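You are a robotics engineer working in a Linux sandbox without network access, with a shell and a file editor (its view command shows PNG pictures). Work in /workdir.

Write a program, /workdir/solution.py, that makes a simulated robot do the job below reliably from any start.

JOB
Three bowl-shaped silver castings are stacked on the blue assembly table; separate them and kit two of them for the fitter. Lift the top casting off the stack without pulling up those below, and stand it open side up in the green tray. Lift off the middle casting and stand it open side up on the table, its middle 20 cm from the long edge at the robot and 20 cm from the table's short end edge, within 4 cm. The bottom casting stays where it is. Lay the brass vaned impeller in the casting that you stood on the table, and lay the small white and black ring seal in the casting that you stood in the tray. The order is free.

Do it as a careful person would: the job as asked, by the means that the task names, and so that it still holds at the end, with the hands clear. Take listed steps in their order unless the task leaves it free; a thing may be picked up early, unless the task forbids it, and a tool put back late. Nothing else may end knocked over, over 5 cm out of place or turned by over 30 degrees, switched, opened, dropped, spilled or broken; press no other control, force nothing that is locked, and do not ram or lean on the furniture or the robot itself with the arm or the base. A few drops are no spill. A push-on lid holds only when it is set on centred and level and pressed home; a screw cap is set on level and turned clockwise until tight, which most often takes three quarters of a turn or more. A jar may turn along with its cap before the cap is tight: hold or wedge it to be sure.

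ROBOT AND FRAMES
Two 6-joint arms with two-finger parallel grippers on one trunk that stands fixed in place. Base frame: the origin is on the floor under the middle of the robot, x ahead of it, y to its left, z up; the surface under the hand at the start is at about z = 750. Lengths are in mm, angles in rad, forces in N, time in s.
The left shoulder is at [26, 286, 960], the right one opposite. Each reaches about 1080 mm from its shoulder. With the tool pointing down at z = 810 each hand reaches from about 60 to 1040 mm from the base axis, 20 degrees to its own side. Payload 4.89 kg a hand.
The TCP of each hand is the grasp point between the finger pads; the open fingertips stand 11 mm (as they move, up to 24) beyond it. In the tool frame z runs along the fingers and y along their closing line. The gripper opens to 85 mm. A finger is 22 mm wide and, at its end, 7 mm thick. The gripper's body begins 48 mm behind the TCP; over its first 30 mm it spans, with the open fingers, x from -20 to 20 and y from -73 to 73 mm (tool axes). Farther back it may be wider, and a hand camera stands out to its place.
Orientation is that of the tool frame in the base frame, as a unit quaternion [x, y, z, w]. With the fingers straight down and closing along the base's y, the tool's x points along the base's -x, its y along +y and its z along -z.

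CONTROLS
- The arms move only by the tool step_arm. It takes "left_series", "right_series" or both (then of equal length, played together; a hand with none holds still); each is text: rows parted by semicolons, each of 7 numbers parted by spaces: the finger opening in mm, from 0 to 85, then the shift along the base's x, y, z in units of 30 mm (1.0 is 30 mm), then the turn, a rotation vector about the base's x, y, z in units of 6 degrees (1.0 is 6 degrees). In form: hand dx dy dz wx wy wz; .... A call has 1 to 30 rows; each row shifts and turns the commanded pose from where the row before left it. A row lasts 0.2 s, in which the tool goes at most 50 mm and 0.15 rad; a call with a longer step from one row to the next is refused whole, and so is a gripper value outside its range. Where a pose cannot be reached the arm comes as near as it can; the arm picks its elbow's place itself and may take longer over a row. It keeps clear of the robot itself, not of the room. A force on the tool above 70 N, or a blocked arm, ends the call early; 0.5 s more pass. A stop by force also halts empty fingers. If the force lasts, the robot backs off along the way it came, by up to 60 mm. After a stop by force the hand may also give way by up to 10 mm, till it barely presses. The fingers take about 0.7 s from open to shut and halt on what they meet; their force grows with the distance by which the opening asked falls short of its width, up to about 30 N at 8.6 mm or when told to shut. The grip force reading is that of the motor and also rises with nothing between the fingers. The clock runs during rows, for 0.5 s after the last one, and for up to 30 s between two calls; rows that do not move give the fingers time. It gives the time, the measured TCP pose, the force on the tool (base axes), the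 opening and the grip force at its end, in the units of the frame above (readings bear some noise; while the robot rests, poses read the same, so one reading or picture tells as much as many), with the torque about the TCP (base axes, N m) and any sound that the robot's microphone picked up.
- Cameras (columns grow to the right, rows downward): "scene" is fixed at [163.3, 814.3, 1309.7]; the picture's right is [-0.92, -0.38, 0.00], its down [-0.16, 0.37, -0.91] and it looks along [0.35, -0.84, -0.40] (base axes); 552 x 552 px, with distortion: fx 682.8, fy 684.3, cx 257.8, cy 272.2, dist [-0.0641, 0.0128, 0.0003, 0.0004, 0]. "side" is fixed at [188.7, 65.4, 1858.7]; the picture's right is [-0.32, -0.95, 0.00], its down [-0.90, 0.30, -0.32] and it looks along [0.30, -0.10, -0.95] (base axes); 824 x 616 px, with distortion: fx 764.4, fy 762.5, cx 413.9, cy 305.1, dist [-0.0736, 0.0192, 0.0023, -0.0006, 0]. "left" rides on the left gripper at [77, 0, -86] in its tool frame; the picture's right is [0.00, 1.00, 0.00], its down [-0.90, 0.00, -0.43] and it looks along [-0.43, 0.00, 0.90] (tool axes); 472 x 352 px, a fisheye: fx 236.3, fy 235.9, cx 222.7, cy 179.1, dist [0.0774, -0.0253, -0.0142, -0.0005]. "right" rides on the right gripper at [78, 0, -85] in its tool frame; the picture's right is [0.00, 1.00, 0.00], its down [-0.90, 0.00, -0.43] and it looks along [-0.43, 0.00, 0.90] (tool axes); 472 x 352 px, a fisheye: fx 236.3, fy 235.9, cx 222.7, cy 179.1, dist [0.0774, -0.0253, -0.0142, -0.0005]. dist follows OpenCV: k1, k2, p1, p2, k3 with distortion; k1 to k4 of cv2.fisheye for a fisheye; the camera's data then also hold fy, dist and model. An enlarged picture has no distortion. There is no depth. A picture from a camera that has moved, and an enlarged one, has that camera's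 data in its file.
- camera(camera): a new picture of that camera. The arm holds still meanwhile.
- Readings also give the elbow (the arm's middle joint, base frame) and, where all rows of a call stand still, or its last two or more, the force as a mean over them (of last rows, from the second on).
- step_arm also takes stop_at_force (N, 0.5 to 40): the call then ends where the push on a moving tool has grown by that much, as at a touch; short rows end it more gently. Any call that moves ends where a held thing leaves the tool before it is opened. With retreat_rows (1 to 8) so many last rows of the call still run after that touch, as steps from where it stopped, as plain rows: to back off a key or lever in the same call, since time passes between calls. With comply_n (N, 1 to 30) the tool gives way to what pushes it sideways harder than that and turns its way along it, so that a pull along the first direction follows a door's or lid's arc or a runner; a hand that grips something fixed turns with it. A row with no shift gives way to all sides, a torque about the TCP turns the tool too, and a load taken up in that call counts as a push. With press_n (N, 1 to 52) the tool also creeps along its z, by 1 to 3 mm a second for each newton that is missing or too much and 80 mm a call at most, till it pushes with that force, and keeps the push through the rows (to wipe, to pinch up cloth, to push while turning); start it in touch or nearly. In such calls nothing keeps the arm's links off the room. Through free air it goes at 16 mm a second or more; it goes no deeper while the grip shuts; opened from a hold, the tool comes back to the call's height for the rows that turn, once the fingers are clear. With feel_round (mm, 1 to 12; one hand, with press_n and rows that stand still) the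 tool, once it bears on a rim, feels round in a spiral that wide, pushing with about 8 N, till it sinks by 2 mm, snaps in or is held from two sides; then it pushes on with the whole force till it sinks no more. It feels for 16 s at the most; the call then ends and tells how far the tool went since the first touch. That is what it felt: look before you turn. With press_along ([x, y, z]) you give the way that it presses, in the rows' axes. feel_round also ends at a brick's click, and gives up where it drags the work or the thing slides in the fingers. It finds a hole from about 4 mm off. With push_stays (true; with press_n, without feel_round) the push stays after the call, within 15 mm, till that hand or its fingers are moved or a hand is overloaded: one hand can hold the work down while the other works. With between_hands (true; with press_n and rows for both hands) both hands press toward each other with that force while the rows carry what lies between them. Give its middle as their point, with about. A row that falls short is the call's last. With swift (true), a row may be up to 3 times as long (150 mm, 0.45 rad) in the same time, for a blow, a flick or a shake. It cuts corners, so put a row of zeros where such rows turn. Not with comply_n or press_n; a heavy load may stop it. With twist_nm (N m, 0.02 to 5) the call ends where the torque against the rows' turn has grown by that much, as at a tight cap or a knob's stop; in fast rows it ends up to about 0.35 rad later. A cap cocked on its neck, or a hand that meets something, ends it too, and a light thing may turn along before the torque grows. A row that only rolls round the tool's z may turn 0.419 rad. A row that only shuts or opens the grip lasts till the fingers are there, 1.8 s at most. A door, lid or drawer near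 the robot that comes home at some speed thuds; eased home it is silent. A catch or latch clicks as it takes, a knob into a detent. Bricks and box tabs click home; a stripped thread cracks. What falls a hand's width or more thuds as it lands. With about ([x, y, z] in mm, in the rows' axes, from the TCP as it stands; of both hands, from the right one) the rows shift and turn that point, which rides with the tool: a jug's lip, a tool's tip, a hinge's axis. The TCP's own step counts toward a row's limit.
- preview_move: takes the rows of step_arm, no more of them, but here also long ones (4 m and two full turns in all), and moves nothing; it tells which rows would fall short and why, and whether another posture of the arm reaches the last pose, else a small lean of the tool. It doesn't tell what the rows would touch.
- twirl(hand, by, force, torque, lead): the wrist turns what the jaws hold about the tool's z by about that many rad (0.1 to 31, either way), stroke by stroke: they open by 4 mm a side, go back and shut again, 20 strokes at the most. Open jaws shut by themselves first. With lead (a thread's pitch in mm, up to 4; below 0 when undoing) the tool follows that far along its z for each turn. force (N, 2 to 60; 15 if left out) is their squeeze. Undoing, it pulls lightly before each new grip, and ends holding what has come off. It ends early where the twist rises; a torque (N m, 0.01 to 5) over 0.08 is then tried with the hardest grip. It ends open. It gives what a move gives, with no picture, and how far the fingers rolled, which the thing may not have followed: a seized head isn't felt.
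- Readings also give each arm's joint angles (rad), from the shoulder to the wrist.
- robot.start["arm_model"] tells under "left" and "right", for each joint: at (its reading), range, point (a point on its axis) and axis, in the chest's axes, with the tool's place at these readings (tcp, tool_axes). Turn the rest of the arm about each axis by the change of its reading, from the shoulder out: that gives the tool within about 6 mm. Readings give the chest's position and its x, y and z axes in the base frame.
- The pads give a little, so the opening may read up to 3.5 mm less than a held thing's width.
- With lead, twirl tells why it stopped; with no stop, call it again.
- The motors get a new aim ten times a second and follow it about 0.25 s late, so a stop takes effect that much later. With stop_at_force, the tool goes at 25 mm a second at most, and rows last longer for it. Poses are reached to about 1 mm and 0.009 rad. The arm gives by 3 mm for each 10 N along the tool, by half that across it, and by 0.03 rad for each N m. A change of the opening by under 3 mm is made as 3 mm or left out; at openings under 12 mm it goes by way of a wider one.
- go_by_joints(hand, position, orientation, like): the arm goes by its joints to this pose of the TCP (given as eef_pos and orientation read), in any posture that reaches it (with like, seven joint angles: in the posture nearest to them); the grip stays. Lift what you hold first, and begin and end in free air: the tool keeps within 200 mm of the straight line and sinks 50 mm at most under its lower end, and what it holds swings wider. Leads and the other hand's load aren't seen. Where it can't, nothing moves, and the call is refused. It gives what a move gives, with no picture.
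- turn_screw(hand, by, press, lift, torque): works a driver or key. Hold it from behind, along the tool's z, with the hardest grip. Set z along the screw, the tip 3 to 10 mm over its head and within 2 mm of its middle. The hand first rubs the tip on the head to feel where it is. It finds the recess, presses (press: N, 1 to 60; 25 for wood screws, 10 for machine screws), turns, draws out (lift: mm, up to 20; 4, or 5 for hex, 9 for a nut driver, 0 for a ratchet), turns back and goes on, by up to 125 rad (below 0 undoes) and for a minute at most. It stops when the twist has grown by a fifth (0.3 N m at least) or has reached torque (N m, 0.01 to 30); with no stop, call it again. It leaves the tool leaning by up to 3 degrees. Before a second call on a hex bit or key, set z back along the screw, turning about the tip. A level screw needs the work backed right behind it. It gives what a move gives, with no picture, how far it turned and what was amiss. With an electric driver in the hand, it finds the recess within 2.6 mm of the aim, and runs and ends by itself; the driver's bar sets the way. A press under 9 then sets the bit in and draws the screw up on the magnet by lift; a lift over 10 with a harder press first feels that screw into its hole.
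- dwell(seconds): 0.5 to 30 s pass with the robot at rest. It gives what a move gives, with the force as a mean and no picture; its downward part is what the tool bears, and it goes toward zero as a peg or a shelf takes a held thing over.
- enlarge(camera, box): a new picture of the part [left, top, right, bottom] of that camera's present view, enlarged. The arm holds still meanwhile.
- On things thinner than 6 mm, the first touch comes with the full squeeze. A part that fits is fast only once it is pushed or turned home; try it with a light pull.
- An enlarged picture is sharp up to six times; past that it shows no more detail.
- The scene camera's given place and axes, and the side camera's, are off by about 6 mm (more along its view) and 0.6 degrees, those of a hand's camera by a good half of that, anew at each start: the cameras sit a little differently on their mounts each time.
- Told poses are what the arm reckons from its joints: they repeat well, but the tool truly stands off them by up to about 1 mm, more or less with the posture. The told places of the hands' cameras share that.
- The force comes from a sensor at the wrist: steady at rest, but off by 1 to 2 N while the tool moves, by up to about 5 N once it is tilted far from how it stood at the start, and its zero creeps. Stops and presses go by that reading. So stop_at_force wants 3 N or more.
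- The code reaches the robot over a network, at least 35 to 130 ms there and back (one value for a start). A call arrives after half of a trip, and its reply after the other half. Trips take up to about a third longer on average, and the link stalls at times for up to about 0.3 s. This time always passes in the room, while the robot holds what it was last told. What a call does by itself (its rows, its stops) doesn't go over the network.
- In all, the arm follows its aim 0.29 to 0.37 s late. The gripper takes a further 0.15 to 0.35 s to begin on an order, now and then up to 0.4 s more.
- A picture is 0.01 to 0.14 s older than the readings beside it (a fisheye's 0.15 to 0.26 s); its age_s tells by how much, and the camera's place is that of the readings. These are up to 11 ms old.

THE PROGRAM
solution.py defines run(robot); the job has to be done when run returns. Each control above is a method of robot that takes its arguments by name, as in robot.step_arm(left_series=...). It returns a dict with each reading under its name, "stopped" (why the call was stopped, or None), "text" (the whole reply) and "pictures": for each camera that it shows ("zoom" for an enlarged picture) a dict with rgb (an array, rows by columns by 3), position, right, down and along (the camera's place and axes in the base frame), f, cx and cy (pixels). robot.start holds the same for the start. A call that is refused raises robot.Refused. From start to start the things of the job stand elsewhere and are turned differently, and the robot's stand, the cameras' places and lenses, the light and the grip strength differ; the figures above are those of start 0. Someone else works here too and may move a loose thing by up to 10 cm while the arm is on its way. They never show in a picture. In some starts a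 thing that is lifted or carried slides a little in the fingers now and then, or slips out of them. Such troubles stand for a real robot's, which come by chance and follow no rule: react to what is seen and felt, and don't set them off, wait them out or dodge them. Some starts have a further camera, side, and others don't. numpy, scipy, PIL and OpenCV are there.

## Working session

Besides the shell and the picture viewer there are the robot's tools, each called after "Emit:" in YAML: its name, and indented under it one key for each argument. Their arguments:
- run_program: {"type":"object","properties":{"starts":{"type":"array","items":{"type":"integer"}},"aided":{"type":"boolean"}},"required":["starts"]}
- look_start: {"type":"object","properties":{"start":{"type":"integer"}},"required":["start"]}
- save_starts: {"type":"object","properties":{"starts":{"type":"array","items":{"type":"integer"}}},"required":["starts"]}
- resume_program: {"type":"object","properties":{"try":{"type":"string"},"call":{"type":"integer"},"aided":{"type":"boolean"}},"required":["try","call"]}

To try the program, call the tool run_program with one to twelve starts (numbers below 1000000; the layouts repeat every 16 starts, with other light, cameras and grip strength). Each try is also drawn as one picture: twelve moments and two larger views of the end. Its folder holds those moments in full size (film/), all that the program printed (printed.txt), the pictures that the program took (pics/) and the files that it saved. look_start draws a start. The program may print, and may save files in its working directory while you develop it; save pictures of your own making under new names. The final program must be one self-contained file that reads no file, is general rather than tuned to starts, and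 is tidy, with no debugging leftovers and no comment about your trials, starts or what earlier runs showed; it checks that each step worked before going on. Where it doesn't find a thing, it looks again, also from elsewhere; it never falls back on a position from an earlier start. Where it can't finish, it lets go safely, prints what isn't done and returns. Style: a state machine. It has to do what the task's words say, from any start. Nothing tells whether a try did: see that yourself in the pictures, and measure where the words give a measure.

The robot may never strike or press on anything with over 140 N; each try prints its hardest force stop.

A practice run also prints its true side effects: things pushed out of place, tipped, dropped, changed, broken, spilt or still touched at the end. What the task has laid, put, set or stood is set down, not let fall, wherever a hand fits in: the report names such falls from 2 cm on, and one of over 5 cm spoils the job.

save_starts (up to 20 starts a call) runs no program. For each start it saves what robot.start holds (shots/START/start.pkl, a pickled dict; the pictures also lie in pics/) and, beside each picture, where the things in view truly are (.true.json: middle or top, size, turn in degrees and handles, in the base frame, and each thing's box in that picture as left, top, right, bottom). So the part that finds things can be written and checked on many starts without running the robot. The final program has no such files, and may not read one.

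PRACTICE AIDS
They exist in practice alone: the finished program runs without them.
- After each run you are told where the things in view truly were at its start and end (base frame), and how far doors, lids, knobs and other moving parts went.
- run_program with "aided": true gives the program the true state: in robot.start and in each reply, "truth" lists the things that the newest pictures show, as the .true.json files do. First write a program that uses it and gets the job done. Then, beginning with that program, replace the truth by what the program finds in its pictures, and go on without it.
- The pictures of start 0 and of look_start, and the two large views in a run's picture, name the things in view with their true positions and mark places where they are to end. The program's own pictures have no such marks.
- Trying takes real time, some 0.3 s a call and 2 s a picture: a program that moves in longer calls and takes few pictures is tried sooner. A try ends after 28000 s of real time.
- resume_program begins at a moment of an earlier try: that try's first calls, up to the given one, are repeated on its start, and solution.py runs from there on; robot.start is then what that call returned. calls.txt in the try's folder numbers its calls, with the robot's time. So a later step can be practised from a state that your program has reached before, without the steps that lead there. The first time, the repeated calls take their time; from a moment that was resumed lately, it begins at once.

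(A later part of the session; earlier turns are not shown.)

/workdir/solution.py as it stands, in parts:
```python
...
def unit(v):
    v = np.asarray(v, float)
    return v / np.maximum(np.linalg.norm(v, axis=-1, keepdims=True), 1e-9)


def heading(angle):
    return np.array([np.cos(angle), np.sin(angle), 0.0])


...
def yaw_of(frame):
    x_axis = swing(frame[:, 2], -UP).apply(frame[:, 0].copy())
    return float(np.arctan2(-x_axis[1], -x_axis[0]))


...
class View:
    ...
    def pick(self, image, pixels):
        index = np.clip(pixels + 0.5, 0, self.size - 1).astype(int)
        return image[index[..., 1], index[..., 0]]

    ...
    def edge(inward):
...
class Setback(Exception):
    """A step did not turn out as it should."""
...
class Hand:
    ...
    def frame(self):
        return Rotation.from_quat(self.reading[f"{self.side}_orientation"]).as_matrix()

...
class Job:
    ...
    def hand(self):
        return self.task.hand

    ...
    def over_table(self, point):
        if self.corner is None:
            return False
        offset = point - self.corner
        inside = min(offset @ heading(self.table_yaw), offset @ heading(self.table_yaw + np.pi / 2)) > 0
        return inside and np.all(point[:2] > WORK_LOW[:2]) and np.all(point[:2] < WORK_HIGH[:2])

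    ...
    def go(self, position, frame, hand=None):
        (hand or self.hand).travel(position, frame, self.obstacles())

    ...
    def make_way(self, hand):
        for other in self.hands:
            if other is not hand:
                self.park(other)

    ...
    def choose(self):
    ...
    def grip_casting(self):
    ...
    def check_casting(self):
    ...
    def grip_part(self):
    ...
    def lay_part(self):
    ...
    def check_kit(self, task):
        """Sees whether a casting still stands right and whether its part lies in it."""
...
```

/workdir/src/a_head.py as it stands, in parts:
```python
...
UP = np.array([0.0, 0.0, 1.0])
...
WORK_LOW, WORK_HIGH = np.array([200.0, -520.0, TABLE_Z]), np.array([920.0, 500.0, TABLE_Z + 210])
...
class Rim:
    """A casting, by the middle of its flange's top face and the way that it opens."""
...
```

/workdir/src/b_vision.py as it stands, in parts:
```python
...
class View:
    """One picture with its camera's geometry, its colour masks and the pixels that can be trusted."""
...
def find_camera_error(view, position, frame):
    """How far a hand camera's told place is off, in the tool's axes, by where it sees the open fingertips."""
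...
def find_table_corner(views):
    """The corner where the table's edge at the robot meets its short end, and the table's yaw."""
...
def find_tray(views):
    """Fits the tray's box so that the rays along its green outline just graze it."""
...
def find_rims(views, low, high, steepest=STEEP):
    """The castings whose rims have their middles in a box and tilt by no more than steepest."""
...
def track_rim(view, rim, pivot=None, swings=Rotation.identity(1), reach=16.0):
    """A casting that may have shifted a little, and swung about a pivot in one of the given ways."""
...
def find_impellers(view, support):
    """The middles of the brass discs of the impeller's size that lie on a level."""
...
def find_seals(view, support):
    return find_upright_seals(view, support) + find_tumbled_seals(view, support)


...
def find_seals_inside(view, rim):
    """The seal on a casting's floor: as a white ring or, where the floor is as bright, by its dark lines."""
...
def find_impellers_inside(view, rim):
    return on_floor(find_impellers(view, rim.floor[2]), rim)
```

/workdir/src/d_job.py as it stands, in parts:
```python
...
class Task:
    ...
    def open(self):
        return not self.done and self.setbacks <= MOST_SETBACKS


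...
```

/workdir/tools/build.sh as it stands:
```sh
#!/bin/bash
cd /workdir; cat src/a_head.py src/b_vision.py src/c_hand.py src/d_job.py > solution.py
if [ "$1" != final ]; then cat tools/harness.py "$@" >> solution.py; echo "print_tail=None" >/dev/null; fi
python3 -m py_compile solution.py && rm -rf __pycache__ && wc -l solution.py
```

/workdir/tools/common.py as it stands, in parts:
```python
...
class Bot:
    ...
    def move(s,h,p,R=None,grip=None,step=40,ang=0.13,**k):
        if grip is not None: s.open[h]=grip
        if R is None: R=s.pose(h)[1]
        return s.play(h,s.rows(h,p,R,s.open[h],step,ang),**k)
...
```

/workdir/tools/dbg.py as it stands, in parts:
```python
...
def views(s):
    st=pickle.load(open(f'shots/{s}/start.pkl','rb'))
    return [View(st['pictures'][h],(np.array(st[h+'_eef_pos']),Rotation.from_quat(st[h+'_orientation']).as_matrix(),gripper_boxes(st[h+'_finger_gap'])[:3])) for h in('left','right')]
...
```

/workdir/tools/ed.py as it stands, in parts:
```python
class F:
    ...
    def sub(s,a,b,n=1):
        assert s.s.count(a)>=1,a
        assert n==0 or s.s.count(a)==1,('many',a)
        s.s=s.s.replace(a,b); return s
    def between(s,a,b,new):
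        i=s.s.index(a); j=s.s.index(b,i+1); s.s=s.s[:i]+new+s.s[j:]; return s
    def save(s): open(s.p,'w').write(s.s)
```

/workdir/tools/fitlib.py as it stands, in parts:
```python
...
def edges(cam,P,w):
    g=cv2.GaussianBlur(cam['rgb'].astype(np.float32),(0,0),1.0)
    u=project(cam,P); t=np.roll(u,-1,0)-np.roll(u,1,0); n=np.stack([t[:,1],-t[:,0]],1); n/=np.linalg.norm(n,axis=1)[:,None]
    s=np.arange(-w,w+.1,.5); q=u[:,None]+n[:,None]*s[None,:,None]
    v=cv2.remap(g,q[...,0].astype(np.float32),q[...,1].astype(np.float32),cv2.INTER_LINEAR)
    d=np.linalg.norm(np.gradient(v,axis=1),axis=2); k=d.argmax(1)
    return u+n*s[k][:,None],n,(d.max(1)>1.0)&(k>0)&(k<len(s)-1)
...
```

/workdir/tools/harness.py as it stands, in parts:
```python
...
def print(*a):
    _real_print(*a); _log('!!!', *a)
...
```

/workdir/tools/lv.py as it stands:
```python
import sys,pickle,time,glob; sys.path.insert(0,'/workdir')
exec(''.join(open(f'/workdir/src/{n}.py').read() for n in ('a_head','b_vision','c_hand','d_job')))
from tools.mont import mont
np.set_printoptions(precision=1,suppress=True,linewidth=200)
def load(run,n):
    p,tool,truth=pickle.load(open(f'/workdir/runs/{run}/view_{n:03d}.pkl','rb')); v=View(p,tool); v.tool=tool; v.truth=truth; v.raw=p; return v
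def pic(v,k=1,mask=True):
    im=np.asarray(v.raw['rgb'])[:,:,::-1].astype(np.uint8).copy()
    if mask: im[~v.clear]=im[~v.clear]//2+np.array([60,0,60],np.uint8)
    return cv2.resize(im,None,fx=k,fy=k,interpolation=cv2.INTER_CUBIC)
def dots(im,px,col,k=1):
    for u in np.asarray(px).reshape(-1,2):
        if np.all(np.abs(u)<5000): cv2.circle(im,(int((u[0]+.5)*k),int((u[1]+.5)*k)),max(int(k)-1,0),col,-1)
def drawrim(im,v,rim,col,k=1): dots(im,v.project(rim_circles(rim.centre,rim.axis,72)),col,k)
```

```bash
cd /workdir && for s in 71 74 66; do echo == $s; grep -n -B9 -A6 '!!! [GC]' runs/015_start$s/log.txt | cut -c1-200; done
```

```text
== 71
129-      #78 cam right vol:544,297,785/0 vol:504,-215,781/0 bra:352,8,758/0 sha:415,-48,759/0 vol:520,0,781/0 fin:573,300,770/0
130-    find_impellers(1) 0.0s: [(array([353.4,   8.1, 750. ]), 0.89, array([1.4, 0.1, 0. ]))]
131-    track_rim(1) 0.2s: [510.9  -8.4 804. ] tilt 0.0 score 0.00 err [-9.1 -8.4 -8. ]
132-    track_rim(1) 0.2s: [532.1 280.4 787.8] tilt 20.8 score 0.00 err [-21.9 -21.3 -26.1]
133-    track_rim(1) 0.2s: [ 510.6 -222.8  807.2] tilt 0.9 score 0.05 err [ 7.1 -7.8 -4.8]
134-      #79 t138.9 r [353.2   8.  826.5] F [-0.2, 0.5, 0.4] gap 80.3  
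135-      #80 t142.8 r [353.5   8.  772.1] F [0.0, -0.2, 0.9] gap 80.3 5.0 
136-      #81 t144.6 r [353.5   8.  772.2] F [0.1, 0.3, 1.5] gap 59.5  
137-      #82 t146.3 r [353.    7.6 796.7] F [0.3, -0.4, -0.7] gap 46.5  stopped in row 7 (right hand): the held thing left the tool; the commanded pose is now the
138:!!! GRIP_PART (impeller): stopped in row 7 (right hand): the held thing left the tool; the commanded pose is now the measured one
139-  > RECOVER impeller t146
140-      #83 t147.5 r [353.    7.6 796.5] F [0.5, -0.2, -0.7] gap 46.5  
141-  > SURVEY impeller t148
142-      #84 t149.7 r [353.    7.6 796.6] F [0.4, -0.3, -0.8] gap 85.2  
143-      #85 t153.2 r [ 419.9 -220.  1150. ] F [0.0, 0.6, 0.4] gap 85.2  
144-      #86 cam right vol:544,297,785/0 vol:504,-215,781/0 bra:352,8,758/0 sha:415,-48,759/0 vol:520,0,781/0
== 74
124-      #74 cam right vol:491,257,785/0 vol:447,-268,781/0 bra:330,51,758/0 sha:327,121,759/0 vol:470,-50,781/0 fin:512,241,770/0
125-    find_impellers(1) 0.0s: [(array([330.8,  51.2, 750. ]), 0.92, array([0.8, 0.2, 0. ]))]
126-    track_rim(1) 0.3s: [459.3 -58.5 804. ] tilt 0.0 score 0.00 err [-10.7  -8.5  -8. ]
127-    track_rim(1) 0.2s: [475.4 251.1 828.2] tilt 4.6 score 0.24 err [-15.3  -3.4  12.3]
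128-    track_rim(1) 0.3s: [ 436.8 -277.   804. ] tilt 0.0 score 0.00 err [-10.2  -9.   -8. ]
129-      #75 t141.0 r [330.2  51.8 827.1] F [0.1, -0.1, 0.0] gap 80.0  
130-      #76 t144.9 r [330.8  51.4 770.5] F [-0.3, 0.0, 1.0] gap 80.0 5.0 
131-      #77 t146.9 r [330.7  51.3 770.7] F [-0.3, -0.5, 1.5] gap 59.6  
132-      #78 t148.9 r [330.6  51.4 795.9] F [0.1, 0.1, -0.1] gap 46.0  stopped in row 7 (right hand): the held thing left the tool; the commanded pose is now the
133:!!! GRIP_PART (impeller): stopped in row 7 (right hand): the held thing left the tool; the commanded pose is now the measured one
134-  > RECOVER impeller t149
135-      #79 t150.2 r [330.6  51.4 795.8] F [0.4, 0.0, -0.3] gap 46.0  
136-  > SURVEY impeller t150
137-      #80 t152.1 r [330.6  51.4 795.8] F [0.2, 0.0, 0.1] gap 84.9  
138-      #81 t155.9 r [ 419.6 -219.6 1149.8] F [-0.3, 0.4, 0.3] gap 84.9  
139-      #82 cam right vol:491,257,785/0 vol:447,-268,781/0 bra:331,53,758/0 sha:327,121,759/0 vol:470,-50,781/0
--
163-    track_rim(1) 0.2s: [465.8 -49.4 816. ] tilt 1.7 score 0.28 err [-3.3  0.3  4. ]
164-    track_rim(1) 0.2s: [481.2 249.5 808. ] tilt 0.0 score 0.00 err [-9.8 -7.5 -8. ]
165-    track_rim(1) 0.2s: [ 440.8 -261.   808. ] tilt 0.0 score 0.00 err [-6.2  7.  -4. ]
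166-      #92 t174.8 r [329.   52.9 827.4] F [0.1, -0.3, 0.7] gap 80.0  
167-      #93 t178.7 r [328.7  52.9 770.8] F [-0.2, -0.3, 0.3] gap 80.0 5.0 
168-      #94 t180.6 r [328.8  53.4 771.1] F [-0.3, -1.1, 0.6] gap 58.9  
169-      #95 t182.8 r [328.3  53.2 796.3] F [-0.3, 0.1, -1.2] gap 58.9  
170-  > CARRY_PART impeller t183
171-      #96 t184.1 r [338.5  25.5 834.7] F [-0.1, -0.1, 0.2] gap 46.0  stopped in row 4 (right hand): the held thing left the tool; the commanded pose is now the
172:!!! CARRY_PART (impeller): stopped in row 4 (right hand): the held thing left the tool; the commanded pose is now the measured one
173-  > RECOVER impeller t184
174-      #97 t185.4 r [338.8  25.4 834.6] F [-0.1, 0.5, 0.1] gap 46.0  
175-  > SURVEY impeller t185
176-      #98 t187.4 r [338.8  25.4 834.6] F [-0.3, 0.4, -0.1] gap 84.9  
177-      #99 t190.9 r [ 419.5 -220.3 1149.9] F [-0.3, -0.6, 0.4] gap 84.9  
178-      #100 cam right vol:491,257,785/0 vol:447,-268,781/0 bra:330,54,758/0 sha:327,121,759/0 vol:470,-50,781/0
== 66
128-    track_rim(1) 0.2s: [510.7 -57.8 804. ] tilt 0.0 score 0.00 err [-9.3 -7.8 -8. ]
129-    track_rim(1) 0.2s: [719.1 144.7 808. ] tilt 0.0 score 0.00 err [-8.9 -6.3 -8. ]
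130-    track_rim(1) 0.2s: [ 492.7 -264.8  816. ] tilt 0.0 score 0.00 err [-8.3  4.2  4. ]
131-      #75 t139.3 r [366.2  93.3 827. ] F [-0.3, 0.6, -0.1] gap 80.1  
132-      #76 t143.2 r [366.5  95.2 771.3] F [0.0, -0.2, 0.6] gap 80.1 5.0 
133-      #77 t145.2 r [366.4  95.1 771.4] F [-0.6, -0.1, 0.5] gap 58.4  
134-      #78 t147.3 r [366.2  95.7 796.2] F [-0.7, -0.1, -1.3] gap 58.4  
135-  > CARRY_PART impeller t147
136-      #79 t149.2 r [400.4   3.8 851.7] F [-0.4, 0.6, 0.1] gap 45.8  stopped in row 7 (right hand): the held thing left the tool; the commanded pose is now the
137:!!! CARRY_PART (impeller): stopped in row 7 (right hand): the held thing left the tool; the commanded pose is now the measured one
138-  > RECOVER impeller t149
139-      #80 t150.5 r [400.7   3.7 851.7] F [-0.2, -0.1, -0.4] gap 45.8  
140-  > SURVEY impeller t150
141-      #81 t152.4 r [400.7   3.7 851.8] F [-0.2, 0.0, -0.4] gap 84.7  
142-      #82 t155.7 r [ 419.1 -219.9 1150.2] F [-0.3, 0.0, 0.1] gap 84.7  
143-      #83 cam right vol:728,151,785/0 vol:501,-269,781/0 bra:382,38,758/0 sha:341,-11,759/0 vol:520,-50,781/0
```

```bash
cd /workdir && cat > tools/impstat.py <<'E'
import glob,re
rows=[]
for f in sorted(glob.glob('runs/*/log.txt')):
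    L=open(f).read().split('\n'); st=None
    for i,l in enumerate(L):
        m=re.match(r'\s+> (\w+) (\w+)',l)
        if m: st=m.groups()
        if st==('GRIP_PART','impeller'):
            m=re.match(r'\s+#\d+ t[\d.]+ r \[(.*?)\] F .* gap ([\d.]+)\s*(.*)',l)
            if m and 50<float(m[2])<66 and float(m[1].split()[2])<785:
                z=float(m[1].split()[2]); out='ok'; gaps=[]
                for l2 in L[i+1:]:
                    g=re.match(r'\s+#\d+ t[\d.]+ r \[(.*?)\] F .* gap ([\d.]+)',l2)
                    if g: gaps.append(g[2]); lastz=g[1].split()[2]
                    if 'left the tool' in l2 or 'no longer' in l2: out='SLIP z'+lastz; break
                    if '> CHECK_PART' in l2 or '> RECOVER' in l2: break
                rows.append((f.split('/')[1],z,m[2],out,gaps[:4]))
for r in rows:
    if r[3]!='ok': print(r)
import numpy as np
ok=[r for r in rows if r[3]=='ok']
print(len(ok),np.percentile([r[1] for r in ok],[0,10,50,90,100]),np.percentile([float(r[2]) for r in ok],[0,10,50,90,100]))
for lay in range(16):
    print(lay,[(r[0][:3]+'/'+r[0].split('start')[1],r[1],r[2],r[3][:1]) for r in rows if int(r[0].split('start')[1])%16==lay and r[0][:3] not in('012','013','014')][-7:])
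E
python3 tools/impstat.py | cut -c1-260
```

```text
('008_start12', 775.4, '59.5', 'SLIP z850.1', ['59.5', '5.5'])
('008_start7', 774.1, '59.5', 'SLIP z859.', ['59.5', '11.2'])
('008_start7', 774.0, '58.5', 'SLIP z798.3', ['47.2'])
('009_start1', 772.2, '58.5', 'SLIP z797.3', ['46.0'])
('009_start1', 771.7, '58.5', 'SLIP z849.7', ['58.5', '46.0'])
('009_start10', 771.5, '59.5', 'SLIP z861.2', ['59.5', '46.4'])
('011_start15', 772.1, '58.5', 'SLIP z862.1', ['58.5', '46.4'])
('013_start8', 772.8, '58.4', 'SLIP z797.1', ['46.0'])
('015_start66', 771.4, '58.4', 'SLIP z851.7', ['58.4', '45.8'])
('015_start71', 772.2, '59.5', 'SLIP z796.7', ['46.5'])
('015_start74', 770.7, '59.6', 'SLIP z795.9', ['46.0'])
('015_start74', 771.1, '58.9', 'SLIP z834.7', ['58.9', '46.0'])
84 [770.   770.93 772.2  774.37 775.1 ] [57.9 58.4 59.6 60.  60.1]
0 [('009/16', 772.2, '59.7', 'o')]
1 [('009/1', 772.2, '58.5', 'S'), ('009/1', 771.7, '58.5', 'S'), ('009/1', 772.0, '58.8', 'o'), ('011/17', 772.4, '58.4', 'o'), ('011/33', 772.3, '58.5', 'o'), ('011/49', 772.8, '57.9', 'o'), ('015/65', 772.4, '57.9', 'o')]
2 [('007/2', 773.0, '58.5', 'o'), ('009/18', 772.1, '60.0', 'o'), ('015/66', 771.4, '58.4', 'S'), ('015/66', 772.5, '58.4', 'o')]
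3 [('007/3', 774.0, '60.1', 'o'), ('008/19', 774.5, '58.8', 'o'), ('009/3', 771.4, '59.5', 'o'), ('011/3', 771.6, '59.5', 'o'), ('015/67', 770.8, '58.8', 'o')]
4 [('008/4', 774.4, '59.7', 'o'), ('009/20', 770.9, '59.1', 'o')]
5 [('008/5', 773.2, '60.0', 'o'), ('009/21', 771.6, '60.1', 'o')]
6 [('007/6', 775.1, '59.6', 'o'), ('009/22', 772.1, '59.3', 'o'), ('011/6', 770.0, '59.6', 'o'), ('015/70', 772.3, '59.1', 'o')]
7 [('008/7', 774.0, '58.5', 'S'), ('008/7', 774.8, '58.8', 'o'), ('009/7', 772.5, '59.5', 'o'), ('011/23', 770.9, '59.6', 'o'), ('011/39', 771.4, '58.0', 'o'), ('015/71', 772.2, '59.5', 'S'), ('015/71', 771.3, '59.5', 'o')]
8 [('008/8', 773.1, '58.4', 'o'), ('015/72', 772.1, '58.5', 'o')]
9 [('008/9', 774.7, '60.1', 'o')]
10 [('009/10', 771.5, '59.5', 'S'), ('009/10', 772.3, '58.9', 'o'), ('011/26', 771.3, '59.6', 'o'), ('011/42', 770.4, '59.9', 'o'), ('015/74', 770.7, '59.6', 'S'), ('015/74', 771.1, '58.9', 'S'), ('015/74', 771.9, '59.6', 'o')]
11 [('008/11', 774.8, '59.7', 'o'), ('015/75', 772.1, '59.5', 'o')]
12 [('008/12', 775.4, '59.5', 'S'), ('008/12', 773.8, '58.3', 'o'), ('009/12', 772.2, '59.5', 'o'), ('011/28', 772.9, '59.6', 'o'), ('011/44', 771.8, '59.5', 'o'), ('015/76', 772.7, '59.5', 'o')]
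13 [('008/13', 774.3, '59.7', 'o'), ('009/13', 772.1, '59.7', 'o'), ('015/77', 771.5, '59.1', 'o')]
14 [('008/14', 775.0, '59.3', 'o'), ('015/78', 772.8, '59.7', 'o')]
15 [('008/15', 775.1, '58.5', 'o'), ('011/15', 772.1, '58.5', 'S'), ('011/15', 772.5, '59.3', 'o'), ('015/79', 770.9, '58.3', 'o')]
```

```bash
cd /workdir && cat > tools/fuzz.py <<'E'
import sys,traceback,warnings
exec(open('/workdir/tools/lv.py').read())
warnings.simplefilter('error')
rng=np.random.default_rng(0)
files=sorted(glob.glob('/workdir/runs/015_start66/view_*.pkl'))
p,tool,_=pickle.load(open(files[0],'rb'))
sh=np.asarray(p['rgb']).shape
ims={'black':np.zeros(sh),'white':np.full(sh,255),'noise':rng.integers(0,255,sh),'blue':np.zeros(sh)+[40,80,170],'green':np.zeros(sh)+[40,170,60],'brass':np.zeros(sh)+[190,150,60],
 'blobs':cv2.resize(rng.integers(0,255,(12,16,3)).astype(np.uint8),sh[1::-1],interpolation=cv2.INTER_CUBIC),'blobs2':cv2.resize(rng.integers(0,255,(40,50,3)).astype(np.uint8),sh[1::-1],interpolation=cv2.INTER_NEAREST)}
rim=Rim(np.array([480.,-200,812]),UP,1.0)
far=Rim(np.array([-480.,900,1812]),UP,1.0)
for n,im in ims.items():
    v=View({**p,'rgb':np.asarray(im,np.uint8)},tool)
    for name,f in dict(cam=lambda:find_camera_error(v,tool[0],tool[1]),corner=lambda:find_table_corner([v,v]),tray=lambda:find_tray([v]),rims=lambda:[round(r.score,2) for r in find_rims([v],WORK_LOW+[0,0,57],WORK_HIGH)],
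        track=lambda:track_rim(v,rim).score,trackfar=lambda:track_rim(v,far).score,imp=lambda:len(find_impellers(v,750)),seal=lambda:len(find_seals(v,750)),si=lambda:len(find_seals_inside(v,rim)),sifar=lambda:len(find_seals_inside(v,far)),ii=lambda:len(find_impellers_inside(v,rim))).items():
        t=time.time()
        try: r=f(); print(n,name,str(r)[:70],'%.1fs'%(time.time()-t)) if (r is not None and str(r) not in('0','[]','0.0')) or time.time()-t>3 else None
        except Exception as e: print(n,name,'EXC',traceback.format_exc()[-420:])
E
python3 tools/fuzz.py 2>&1 | cut -c1-220
```

```text
Exception ignored in: <_io.FileIO name='/workdir/runs/015_start66/view_003.pkl' mode='rb' closefd=True>
Traceback (most recent call last):
  File "/workdir/tools/fuzz.py", line 6, in <module>
    p,tool,_=pickle.load(open(files[0],'rb'))
ResourceWarning: unclosed file <_io.BufferedReader name='/workdir/runs/015_start66/view_003.pkl'>
black cam [-16. -16. -16.] 0.3s
black rims [np.float64(0.0), np.float64(0.0)] 1.1s
white cam [-16. -16. -16.] 0.2s
white rims [np.float64(0.0), np.float64(0.0)] 1.2s
noise cam [15.   7.  14.2] 0.2s
noise rims [np.float64(0.78), np.float64(0.76), np.float64(0.71)] 1.2s
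noise track 0.8055555555555556 0.3s
noise imp 1 0.0s
noise si 1 0.3s
blue cam [-3. -8.  0.] 0.2s
green cam [ -7. -15.  -9.] 0.3s
brass cam [13. -1.  4.] 0.2s
brass rims [np.float64(0.0), np.float64(0.0)] 1.2s
blobs cam [13.8 15.5 -9.8] 0.2s
blobs rims [np.float64(0.78), np.float64(0.57), np.float64(0.57), np.float64(0.53 1.2s
blobs track 0.3819444444444444 0.3s
blobs2 cam [ 8.  5. 12.] 0.2s
blobs2 rims [np.float64(0.4), np.float64(0.32), np.float64(0.29)] 1.2s
blobs2 track 0.3611111111111111 0.3s
blobs2 imp 3 0.0s
blobs2 si 1 0.3s
```

```bash
cd /workdir && cp -r src src_v3 && awk 'length>120{print FILENAME":"FNR": "$0}' src/*.py; tools/build.sh final; python3 -m pyflakes solution.py 2>&1 | head; python3 - <<'E'
import re,ast
s=open('/workdir/solution.py').read()
t=ast.parse(s)
names=set()
for n in ast.walk(t):
    if isinstance(n,(ast.FunctionDef,ast.ClassDef)): names.add(n.name)
for n in t.body:
    if isinstance(n,ast.Assign):
        for x in ast.walk(n.targets[0]):
            if isinstance(x,ast.Name): names.add(x.id)
for n in sorted(names):
    if len(re.findall(r'\b'+n+r'\b',s))<2: print('once:',n)
E
```

```text
src/b_vision.py:97:     edges = np.array([FINGERTIP_OUTLINE[:-1] + share * sides + [0 * sides, unit(sides)] for share in np.linspace(0.15, 0.85, 6)])
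src/b_vision.py:270:                                        50 * np.linalg.norm(seed.axis - other.axis)) > 1.55 * spacing for other in seeds):
src/b_vision.py:344:     labels, stats = cv2.connectedComponentsWithStats(cv2.morphologyEx(speckled, cv2.MORPH_CLOSE, np.ones((3, 3), np.uint8)))[1:3]
src/b_vision.py:351:         if (10 < radius < 22 and cv2.contourArea(outline) > 0.5 * np.pi * radius ** 2 and view.pick(ground, around).mean() > 0.6
src/d_job.py:244:         yield from (rim for rim in find_rims(views[-2:], low, WORK_HIGH) if rim.score > least and self.over_table(rim.centre))
src/d_job.py:472:         for leans, offsets, heights in ([0], [0], [2.7]), ([0], [-8, -4, 0, 4, 8], [10]), ([-0.5, -0.25, 0.25, 0.5], [0, -6, 6], [4]):
src/d_job.py:480:                 merit = min(room, 18) + 0.2 * opening - abs(yaw - yaw_of(self.hand.frame)) - 10 * abs(lean) - abs(offset) / 3
src/d_job.py:625:         for task in [self.tasks[name] for name in self.parts if self.tasks[name].done and self.tasks[name] is not self.task]:
1364 solution.py
python3.13: No module named pyflakes
once: carry_casting
once: carry_part
once: check_casting
once: check_part
once: find_casting
once: find_part
once: finish
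once: grip_casting
once: grip_part
once: inspect
once: lay_part
once: recover
once: stand_casting
once: survey
```

```bash
cd /workdir && cat tools/ed.py && python3 - <<'E'
import sys; sys.path.insert(0,'/workdir')
from tools.ed import F
a=F('a_head')
a.sub('''pictures. Lengths are in mm, angles in rad and forces in N, in the base frame unless said otherwise.
"""''','''pictures. Lengths are in mm, angles in rad and forces in N, in the base frame unless said otherwise.

The job is a state machine. SURVEY finds the things and CHOOSE picks the next one to move. A casting
goes through FIND, GRIP, CARRY, STAND and CHECK, and a part through FIND, GRIP, CARRY, LAY and CHECK.
A failed check in any state leads to RECOVER. INSPECT and FINISH close the job.
"""''')
a.between('TABLE_Z = 750.0','\n\n# ---------------------------------------------------------------------------------------- geometry','''UP = np.array([0.0, 0.0, 1.0])

# The things
TABLE_Z = 750.0
SPOT_FROM_EDGES = 200.0
STACK = ("top", "middle", "bottom")
RIM_OUTER, RIM_INNER, BODY_RADIUS = 74.8, 58.5, 66.0
CASTING_HEIGHT, CASTING_DEPTH, CASTING_WEIGHT = 62.0, 55.0, 4.4
TRAY_HALF = np.array([135.0, 105.0])
TRAY_LIP, TRAY_WALL, TRAY_HEIGHT, TRAY_FLOOR = 6.0, 11.0, 40.0, 4.0

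# The gripper and its camera
FINGERS_DOWN = np.diag([-1.0, 1.0, -1.0])
CAMERA_IN_TOOL = np.array([77.0, 0.0, -86.0])
SIGHT_IN_TOOL = np.array([-0.2, 0.0, 0.98])
WIDE_OPEN = 85.0
FINGERTIP_OUTLINE = np.array([[-11, 42.5, -15.5], [-11, 42.5, 8.5], [11, 42.5, 8.5], [11, 49.5, 8.5], [11, 49.5, -3.5]])

# Searching
WORK_LOW, WORK_HIGH = np.array([200.0, -520.0, TABLE_Z]), np.array([920.0, 500.0, TABLE_Z + 210])
LOOKOUT_Z = 1150.0
LOOKOUTS = (("right", 420, -220), ("left", 460, 170), ("left", 560, 120), ("right", 570, -140),
            ("right", 390, -20), ("left", 360, 260), ("right", 600, -300))
STEEP, ON_ITS_SIDE = np.radians(50), np.radians(80)
CLEAR_RIM = 0.7  # the share of a rim's visible outline that must lie on edges in the pictures

# Moving and gripping
PARKING = {"left": np.array([400.0, 380.0, 1190.0]), "right": np.array([400.0, -380.0, 1190.0])}
YAW_LIMIT, WRIST_LEAN, TRAVEL_MARGIN = np.radians(110), np.radians(17), 24.0
HAND_SIDE = np.array([-0.34, -0.94, 0.0])  # the side of a casting that a hand holds if it can choose
GRIP_RADIUS, GRIP_DEPTH, GRIP_SLANT = 62.0, 23.0, np.radians(12)
WALL_OPENING, RELEASE_OPENING, WALL_GAP = 44.0, 38.0, (6.0, 26.0)
LEAST_BITE = 27.0  # how far the fingertips must reach past the rim for a casting to be carried on
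PART_GRIPS = (  # leans, offsets from the part's middle and fingertip heights; the firmest kind first
    ([0], [0], [2.7]),
    ([0], [-8, -4, 0, 4, 8], [10]),
    ([-0.5, -0.25, 0.25, 0.5], [0, -6, 6], [4]))

# Giving up
MOST_SETBACKS, MOST_STEPS = 6, 300
''')
a.save()
E
sed -n 1,62p src/a_head.py
```

```text
class F:
    def __init__(s,n): s.p=f'/workdir/src/{n}.py' if '/' not in n else n; s.s=open(s.p).read()
    def sub(s,a,b,n=1):
        assert s.s.count(a)>=1,a
        assert n==0 or s.s.count(a)==1,('many',a)
        s.s=s.s.replace(a,b); return s
    def between(s,a,b,new):
        i=s.s.index(a); j=s.s.index(b,i+1); s.s=s.s[:i]+new+s.s[j:]; return s
    def save(s): open(s.p,'w').write(s.s)
"""Unstack two castings and kit them with an impeller and a seal.

The left hand takes the top casting to the tray and lays the seal in it. The right hand takes the
middle casting to its spot on the table and lays the impeller in it. Everything is found in camera
pictures. Lengths are in mm, angles in rad and forces in N, in the base frame unless said otherwise.

The job is a state machine. SURVEY finds the things and CHOOSE picks the next one to move. A casting
goes through FIND, GRIP, CARRY, STAND and CHECK, and a part through FIND, GRIP, CARRY, LAY and CHECK.
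A failed check in any state leads to RECOVER. INSPECT and FINISH close the job.
"""
from dataclasses import dataclass
from enum import Enum, auto
from itertools import product

import cv2
import numpy as np
from scipy.optimize import least_squares
from scipy.spatial.transform import Rotation, Slerp

UP = np.array([0.0, 0.0, 1.0])

# The things
TABLE_Z = 750.0
SPOT_FROM_EDGES = 200.0
STACK = ("top", "middle", "bottom")
RIM_OUTER, RIM_INNER, BODY_RADIUS = 74.8, 58.5, 66.0
CASTING_HEIGHT, CASTING_DEPTH, CASTING_WEIGHT = 62.0, 55.0, 4.4
TRAY_HALF = np.array([135.0, 105.0])
TRAY_LIP, TRAY_WALL, TRAY_HEIGHT, TRAY_FLOOR = 6.0, 11.0, 40.0, 4.0

# The gripper and its camera
FINGERS_DOWN = np.diag([-1.0, 1.0, -1.0])
CAMERA_IN_TOOL = np.array([77.0, 0.0, -86.0])
SIGHT_IN_TOOL = np.array([-0.2, 0.0, 0.98])
WIDE_OPEN = 85.0
FINGERTIP_OUTLINE = np.array([[-11, 42.5, -15.5], [-11, 42.5, 8.5], [11, 42.5, 8.5], [11, 49.5, 8.5], [11, 49.5, -3.5]])

# Searching
WORK_LOW, WORK_HIGH = np.array([200.0, -520.0, TABLE_Z]), np.array([920.0, 500.0, TABLE_Z + 210])
LOOKOUT_Z = 1150.0
LOOKOUTS = (("right", 420, -220), ("left", 460, 170), ("left", 560, 120), ("right", 570, -140),
            ("right", 390, -20), ("left", 360, 260), ("right", 600, -300))
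STEEP, ON_ITS_SIDE = np.radians(50), np.radians(80)
CLEAR_RIM = 0.7  # the share of a rim's visible outline that must lie on edges in the pictures

# Moving and gripping
PARKING = {"left": np.array([400.0, 380.0, 1190.0]), "right": np.array([400.0, -380.0, 1190.0])}
YAW_LIMIT, WRIST_LEAN, TRAVEL_MARGIN = np.radians(110), np.radians(17), 24.0
HAND_SIDE = np.array([-0.34, -0.94, 0.0])  # the side of a casting that a hand holds if it can choose
GRIP_RADIUS, GRIP_DEPTH, GRIP_SLANT = 62.0, 23.0, np.radians(12)
WALL_OPENING, RELEASE_OPENING, WALL_GAP = 44.0, 38.0, (6.0, 26.0)
LEAST_BITE = 27.0  # how far the fingertips must reach past the rim for a casting to be carried on
PART_GRIPS = (  # leans, offsets from the part's middle and fingertip heights; the firmest kind first
    ([0], [0], [2.7]),
    ([0], [-8, -4, 0, 4, 8], [10]),
    ([-0.5, -0.25, 0.25, 0.5], [0, -6, 6], [4]))

# Giving up
MOST_SETBACKS, MOST_STEPS = 6, 300


# ---------------------------------------------------------------------------------------- geometry
```

```bash
cd /workdir && python3 - <<'E'
import sys; sys.path.insert(0,'/workdir')
from tools.ed import F
a=F('a_head')
a.sub('''FINGERTIP_OUTLINE = np.array([[-11, 42.5, -15.5], [-11, 42.5, 8.5], [11, 42.5, 8.5], [11, 49.5, 8.5], [11, 49.5, -3.5]])''',
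'''FINGERTIP_OUTLINE = np.array([[-11, 42.5, -15.5], [-11, 42.5, 8.5], [11, 42.5, 8.5],
                              [11, 49.5, 8.5], [11, 49.5, -3.5]])''')
a.sub('''class Tray:
    centre''','''class Tray:
    """The tray, by the middle of its underside and the way that its long side runs."""
    centre''')
a.save()
b=F('b_vision')
b.sub('''    edges = np.array([FINGERTIP_OUTLINE[:-1] + share * sides + [0 * sides, unit(sides)] for share in np.linspace(0.15, 0.85, 6)])
    points, ahead = (position + np.vstack([*edges[:, end], *edges[:, end] * [1, -1, 1]]) @ frame.T for end in (0, 1))
''','''    marks = FINGERTIP_OUTLINE[:-1] + np.linspace(0.15, 0.85, 6)[:, None, None] * sides
    points, ahead = (position + np.vstack([*finger, *finger * [1, -1, 1]]) @ frame.T
                     for finger in (marks, marks + unit(sides)))
''')
b.sub('''        if len(seeds) < 30 and all(max(np.linalg.norm(seed.centre - other.centre),
                                       50 * np.linalg.norm(seed.axis - other.axis)) > 1.55 * spacing for other in seeds):
            seeds.append(seed)
''','''        gaps = (max(np.linalg.norm(seed.centre - other.centre), 50 * np.linalg.norm(seed.axis - other.axis))
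                for other in seeds)
        if len(seeds) < 30 and all(gap > 1.55 * spacing for gap in gaps):
            seeds.append(seed)
''')
b.sub('''    labels, stats = cv2.connectedComponentsWithStats(cv2.morphologyEx(speckled, cv2.MORPH_CLOSE, np.ones((3, 3), np.uint8)))[1:3]
''','''    speckled = cv2.morphologyEx(speckled, cv2.MORPH_CLOSE, np.ones((3, 3), np.uint8))
    labels, stats = cv2.connectedComponentsWithStats(speckled)[1:3]
''')
b.sub('''        if (10 < radius < 22 and cv2.contourArea(outline) > 0.5 * np.pi * radius ** 2 and view.pick(ground, around).mean() > 0.6
                and np.percentile(view.pick(value, pixels), 10) < 0.55 * np.median(view.pick(value, around))):
            found''','''        right_size = 10 < radius < 22 and cv2.contourArea(outline) > 0.5 * np.pi * radius ** 2
        partly_black = np.percentile(view.pick(value, pixels), 10) < 0.55 * np.median(view.pick(value, around))
        if right_size and partly_black and view.pick(ground, around).mean() > 0.6:
            found''')
b.save()
d=F('d_job')
d.sub('''class Job:
    def __init__''','''class Job:
    """Each state has a method of its name, which gives the next state or raises a Setback."""

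    def __init__''')
d.sub('''        yield from (rim for rim in find_rims(views[-2:], low, WORK_HIGH) if rim.score > least and self.over_table(rim.centre))
''','''        yield from (rim for rim in find_rims(views[-2:], low, WORK_HIGH)
                    if rim.score > least and self.over_table(rim.centre))
''')
d.sub('''in ([0], [0], [2.7]), ([0], [-8, -4, 0, 4, 8], [10]), ([-0.5, -0.25, 0.25, 0.5], [0, -6, 6], [4]):''','in PART_GRIPS:')
d.sub('''                merit = min(room, 18) + 0.2 * opening - abs(yaw - yaw_of(self.hand.frame)) - 10 * abs(lean) - abs(offset) / 3
                if room > 0.7:
                    options.append((merit, frame, opening, hold))
''','''                effort = abs(yaw - yaw_of(self.hand.frame)) + 10 * abs(lean) + abs(offset) / 3
                if room > 0.7:
                    options.append((min(room, 18) + 0.2 * opening - effort, frame, opening, hold))
''')
d.sub('''        for task in [self.tasks[name] for name in self.parts if self.tasks[name].done and self.tasks[name] is not self.task]:
            self.task = task
            self.make_way(task.hand)
            self.check_kit(task)
''','''        newest = self.task
        for task in map(self.tasks.get, self.parts):
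            if task.done and task is not newest and task.casting not in self.lost:
                self.task = task
                self.make_way(task.hand)
                self.check_kit(task)
''')
d.sub('''    def choose(self):
''','''    def choose(self):
        """Picks the next thing to move; a part that lies where a casting is to go is first put aside."""
''')
d.sub('''    def grip_casting(self):
''','''    def grip_casting(self):
        """Takes the casting by its wall, lifts it a little and weighs it to be sure that it came alone."""
''')
d.sub('''    def check_casting(self):
''','''    def check_casting(self):
        """Sees whether the casting stands level in its place; once it is bared, sees the bottom one too."""
''')
d.sub('''    def grip_part(self):
''','''    def grip_part(self):
        """Lines the open fingers up over the part by a close look, takes it and lifts it a little."""
''')
d.sub('''    def lay_part(self):
''','''    def lay_part(self):
        """Lowers the part until it touches, and only then lets go."""
''')
d.save()
E
tools/build.sh final; awk 'length>120' solution.py; python3 - <<'E'
exec(open('/workdir/tools/lv.py').read())
v=load('015_start66',3)
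print(find_camera_error(v,v.tool[0],v.tool[1]))
g={}
exec(''.join(open(f'/workdir/src_v3/{n}.py').read() for n in ('a_head','b_vision')),g)
print(g['find_camera_error'](v,v.tool[0],v.tool[1]))
E
grep -n -i -E 'trial|start[0-9 ]|run |debug|TODO|truth|open\(' solution.py
```

```text
1394 solution.py
[ 0.   0.  -0.2]
[ 0.   0.  -0.2]
181:        run = np.linspace(-1, 1, 45)
321:    trials = [(edge(heading(yaw)), edge(heading(yaw + np.pi / 2)), yaw) for yaw in np.radians(np.arange(-30, 30, 0.5))]
322:    (long_votes, ahead), (end_votes, aside), yaw = max(trials, key=lambda t: t[0][0] + t[1][0])
697:        has once run into something is wary: it goes slowly from then on, and stops at a light push."""
735:        points = start + shares[:, None] * (end - start)
781:    def open(self):
```

```bash
cd /workdir && python3 - <<'E'
import sys; sys.path.insert(0,'/workdir')
from tools.ed import F
a=F('a_head')
a.sub('''        run = np.linspace(-1, 1, 45)
        edges = [(t, s) for s in (-1, 1) for t in run] + [(s, t) for s in (-1, 1) for t in run]''','''        shares = np.linspace(-1, 1, 45)
        edges = [(t, s) for s in (-1, 1) for t in shares] + [(s, t) for s in (-1, 1) for t in shares]''')
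a.save()
b=F('b_vision')
b.sub('''    trials = [(edge(heading(yaw)), edge(heading(yaw + np.pi / 2)), yaw) for yaw in np.radians(np.arange(-30, 30, 0.5))]
    (long_votes, ahead), (end_votes, aside), yaw = max(trials, key=lambda t: t[0][0] + t[1][0])''','''    fits = [(edge(heading(yaw)), edge(heading(yaw + np.pi / 2)), yaw) for yaw in np.radians(np.arange(-30, 30, 0.5))]
    (long_votes, ahead), (end_votes, aside), yaw = max(fits, key=lambda fit: fit[0][0] + fit[1][0])''')
b.save()
E
tools/build.sh final; cp solution.py tools/final_v1.py; tail -5 solution.py; md5sum solution.py
```

```text
1394 solution.py
        return State.END


def run(robot):
    Job(robot).run()
153f27eea5329e3ab0d626a2549e680f  solution.py
```

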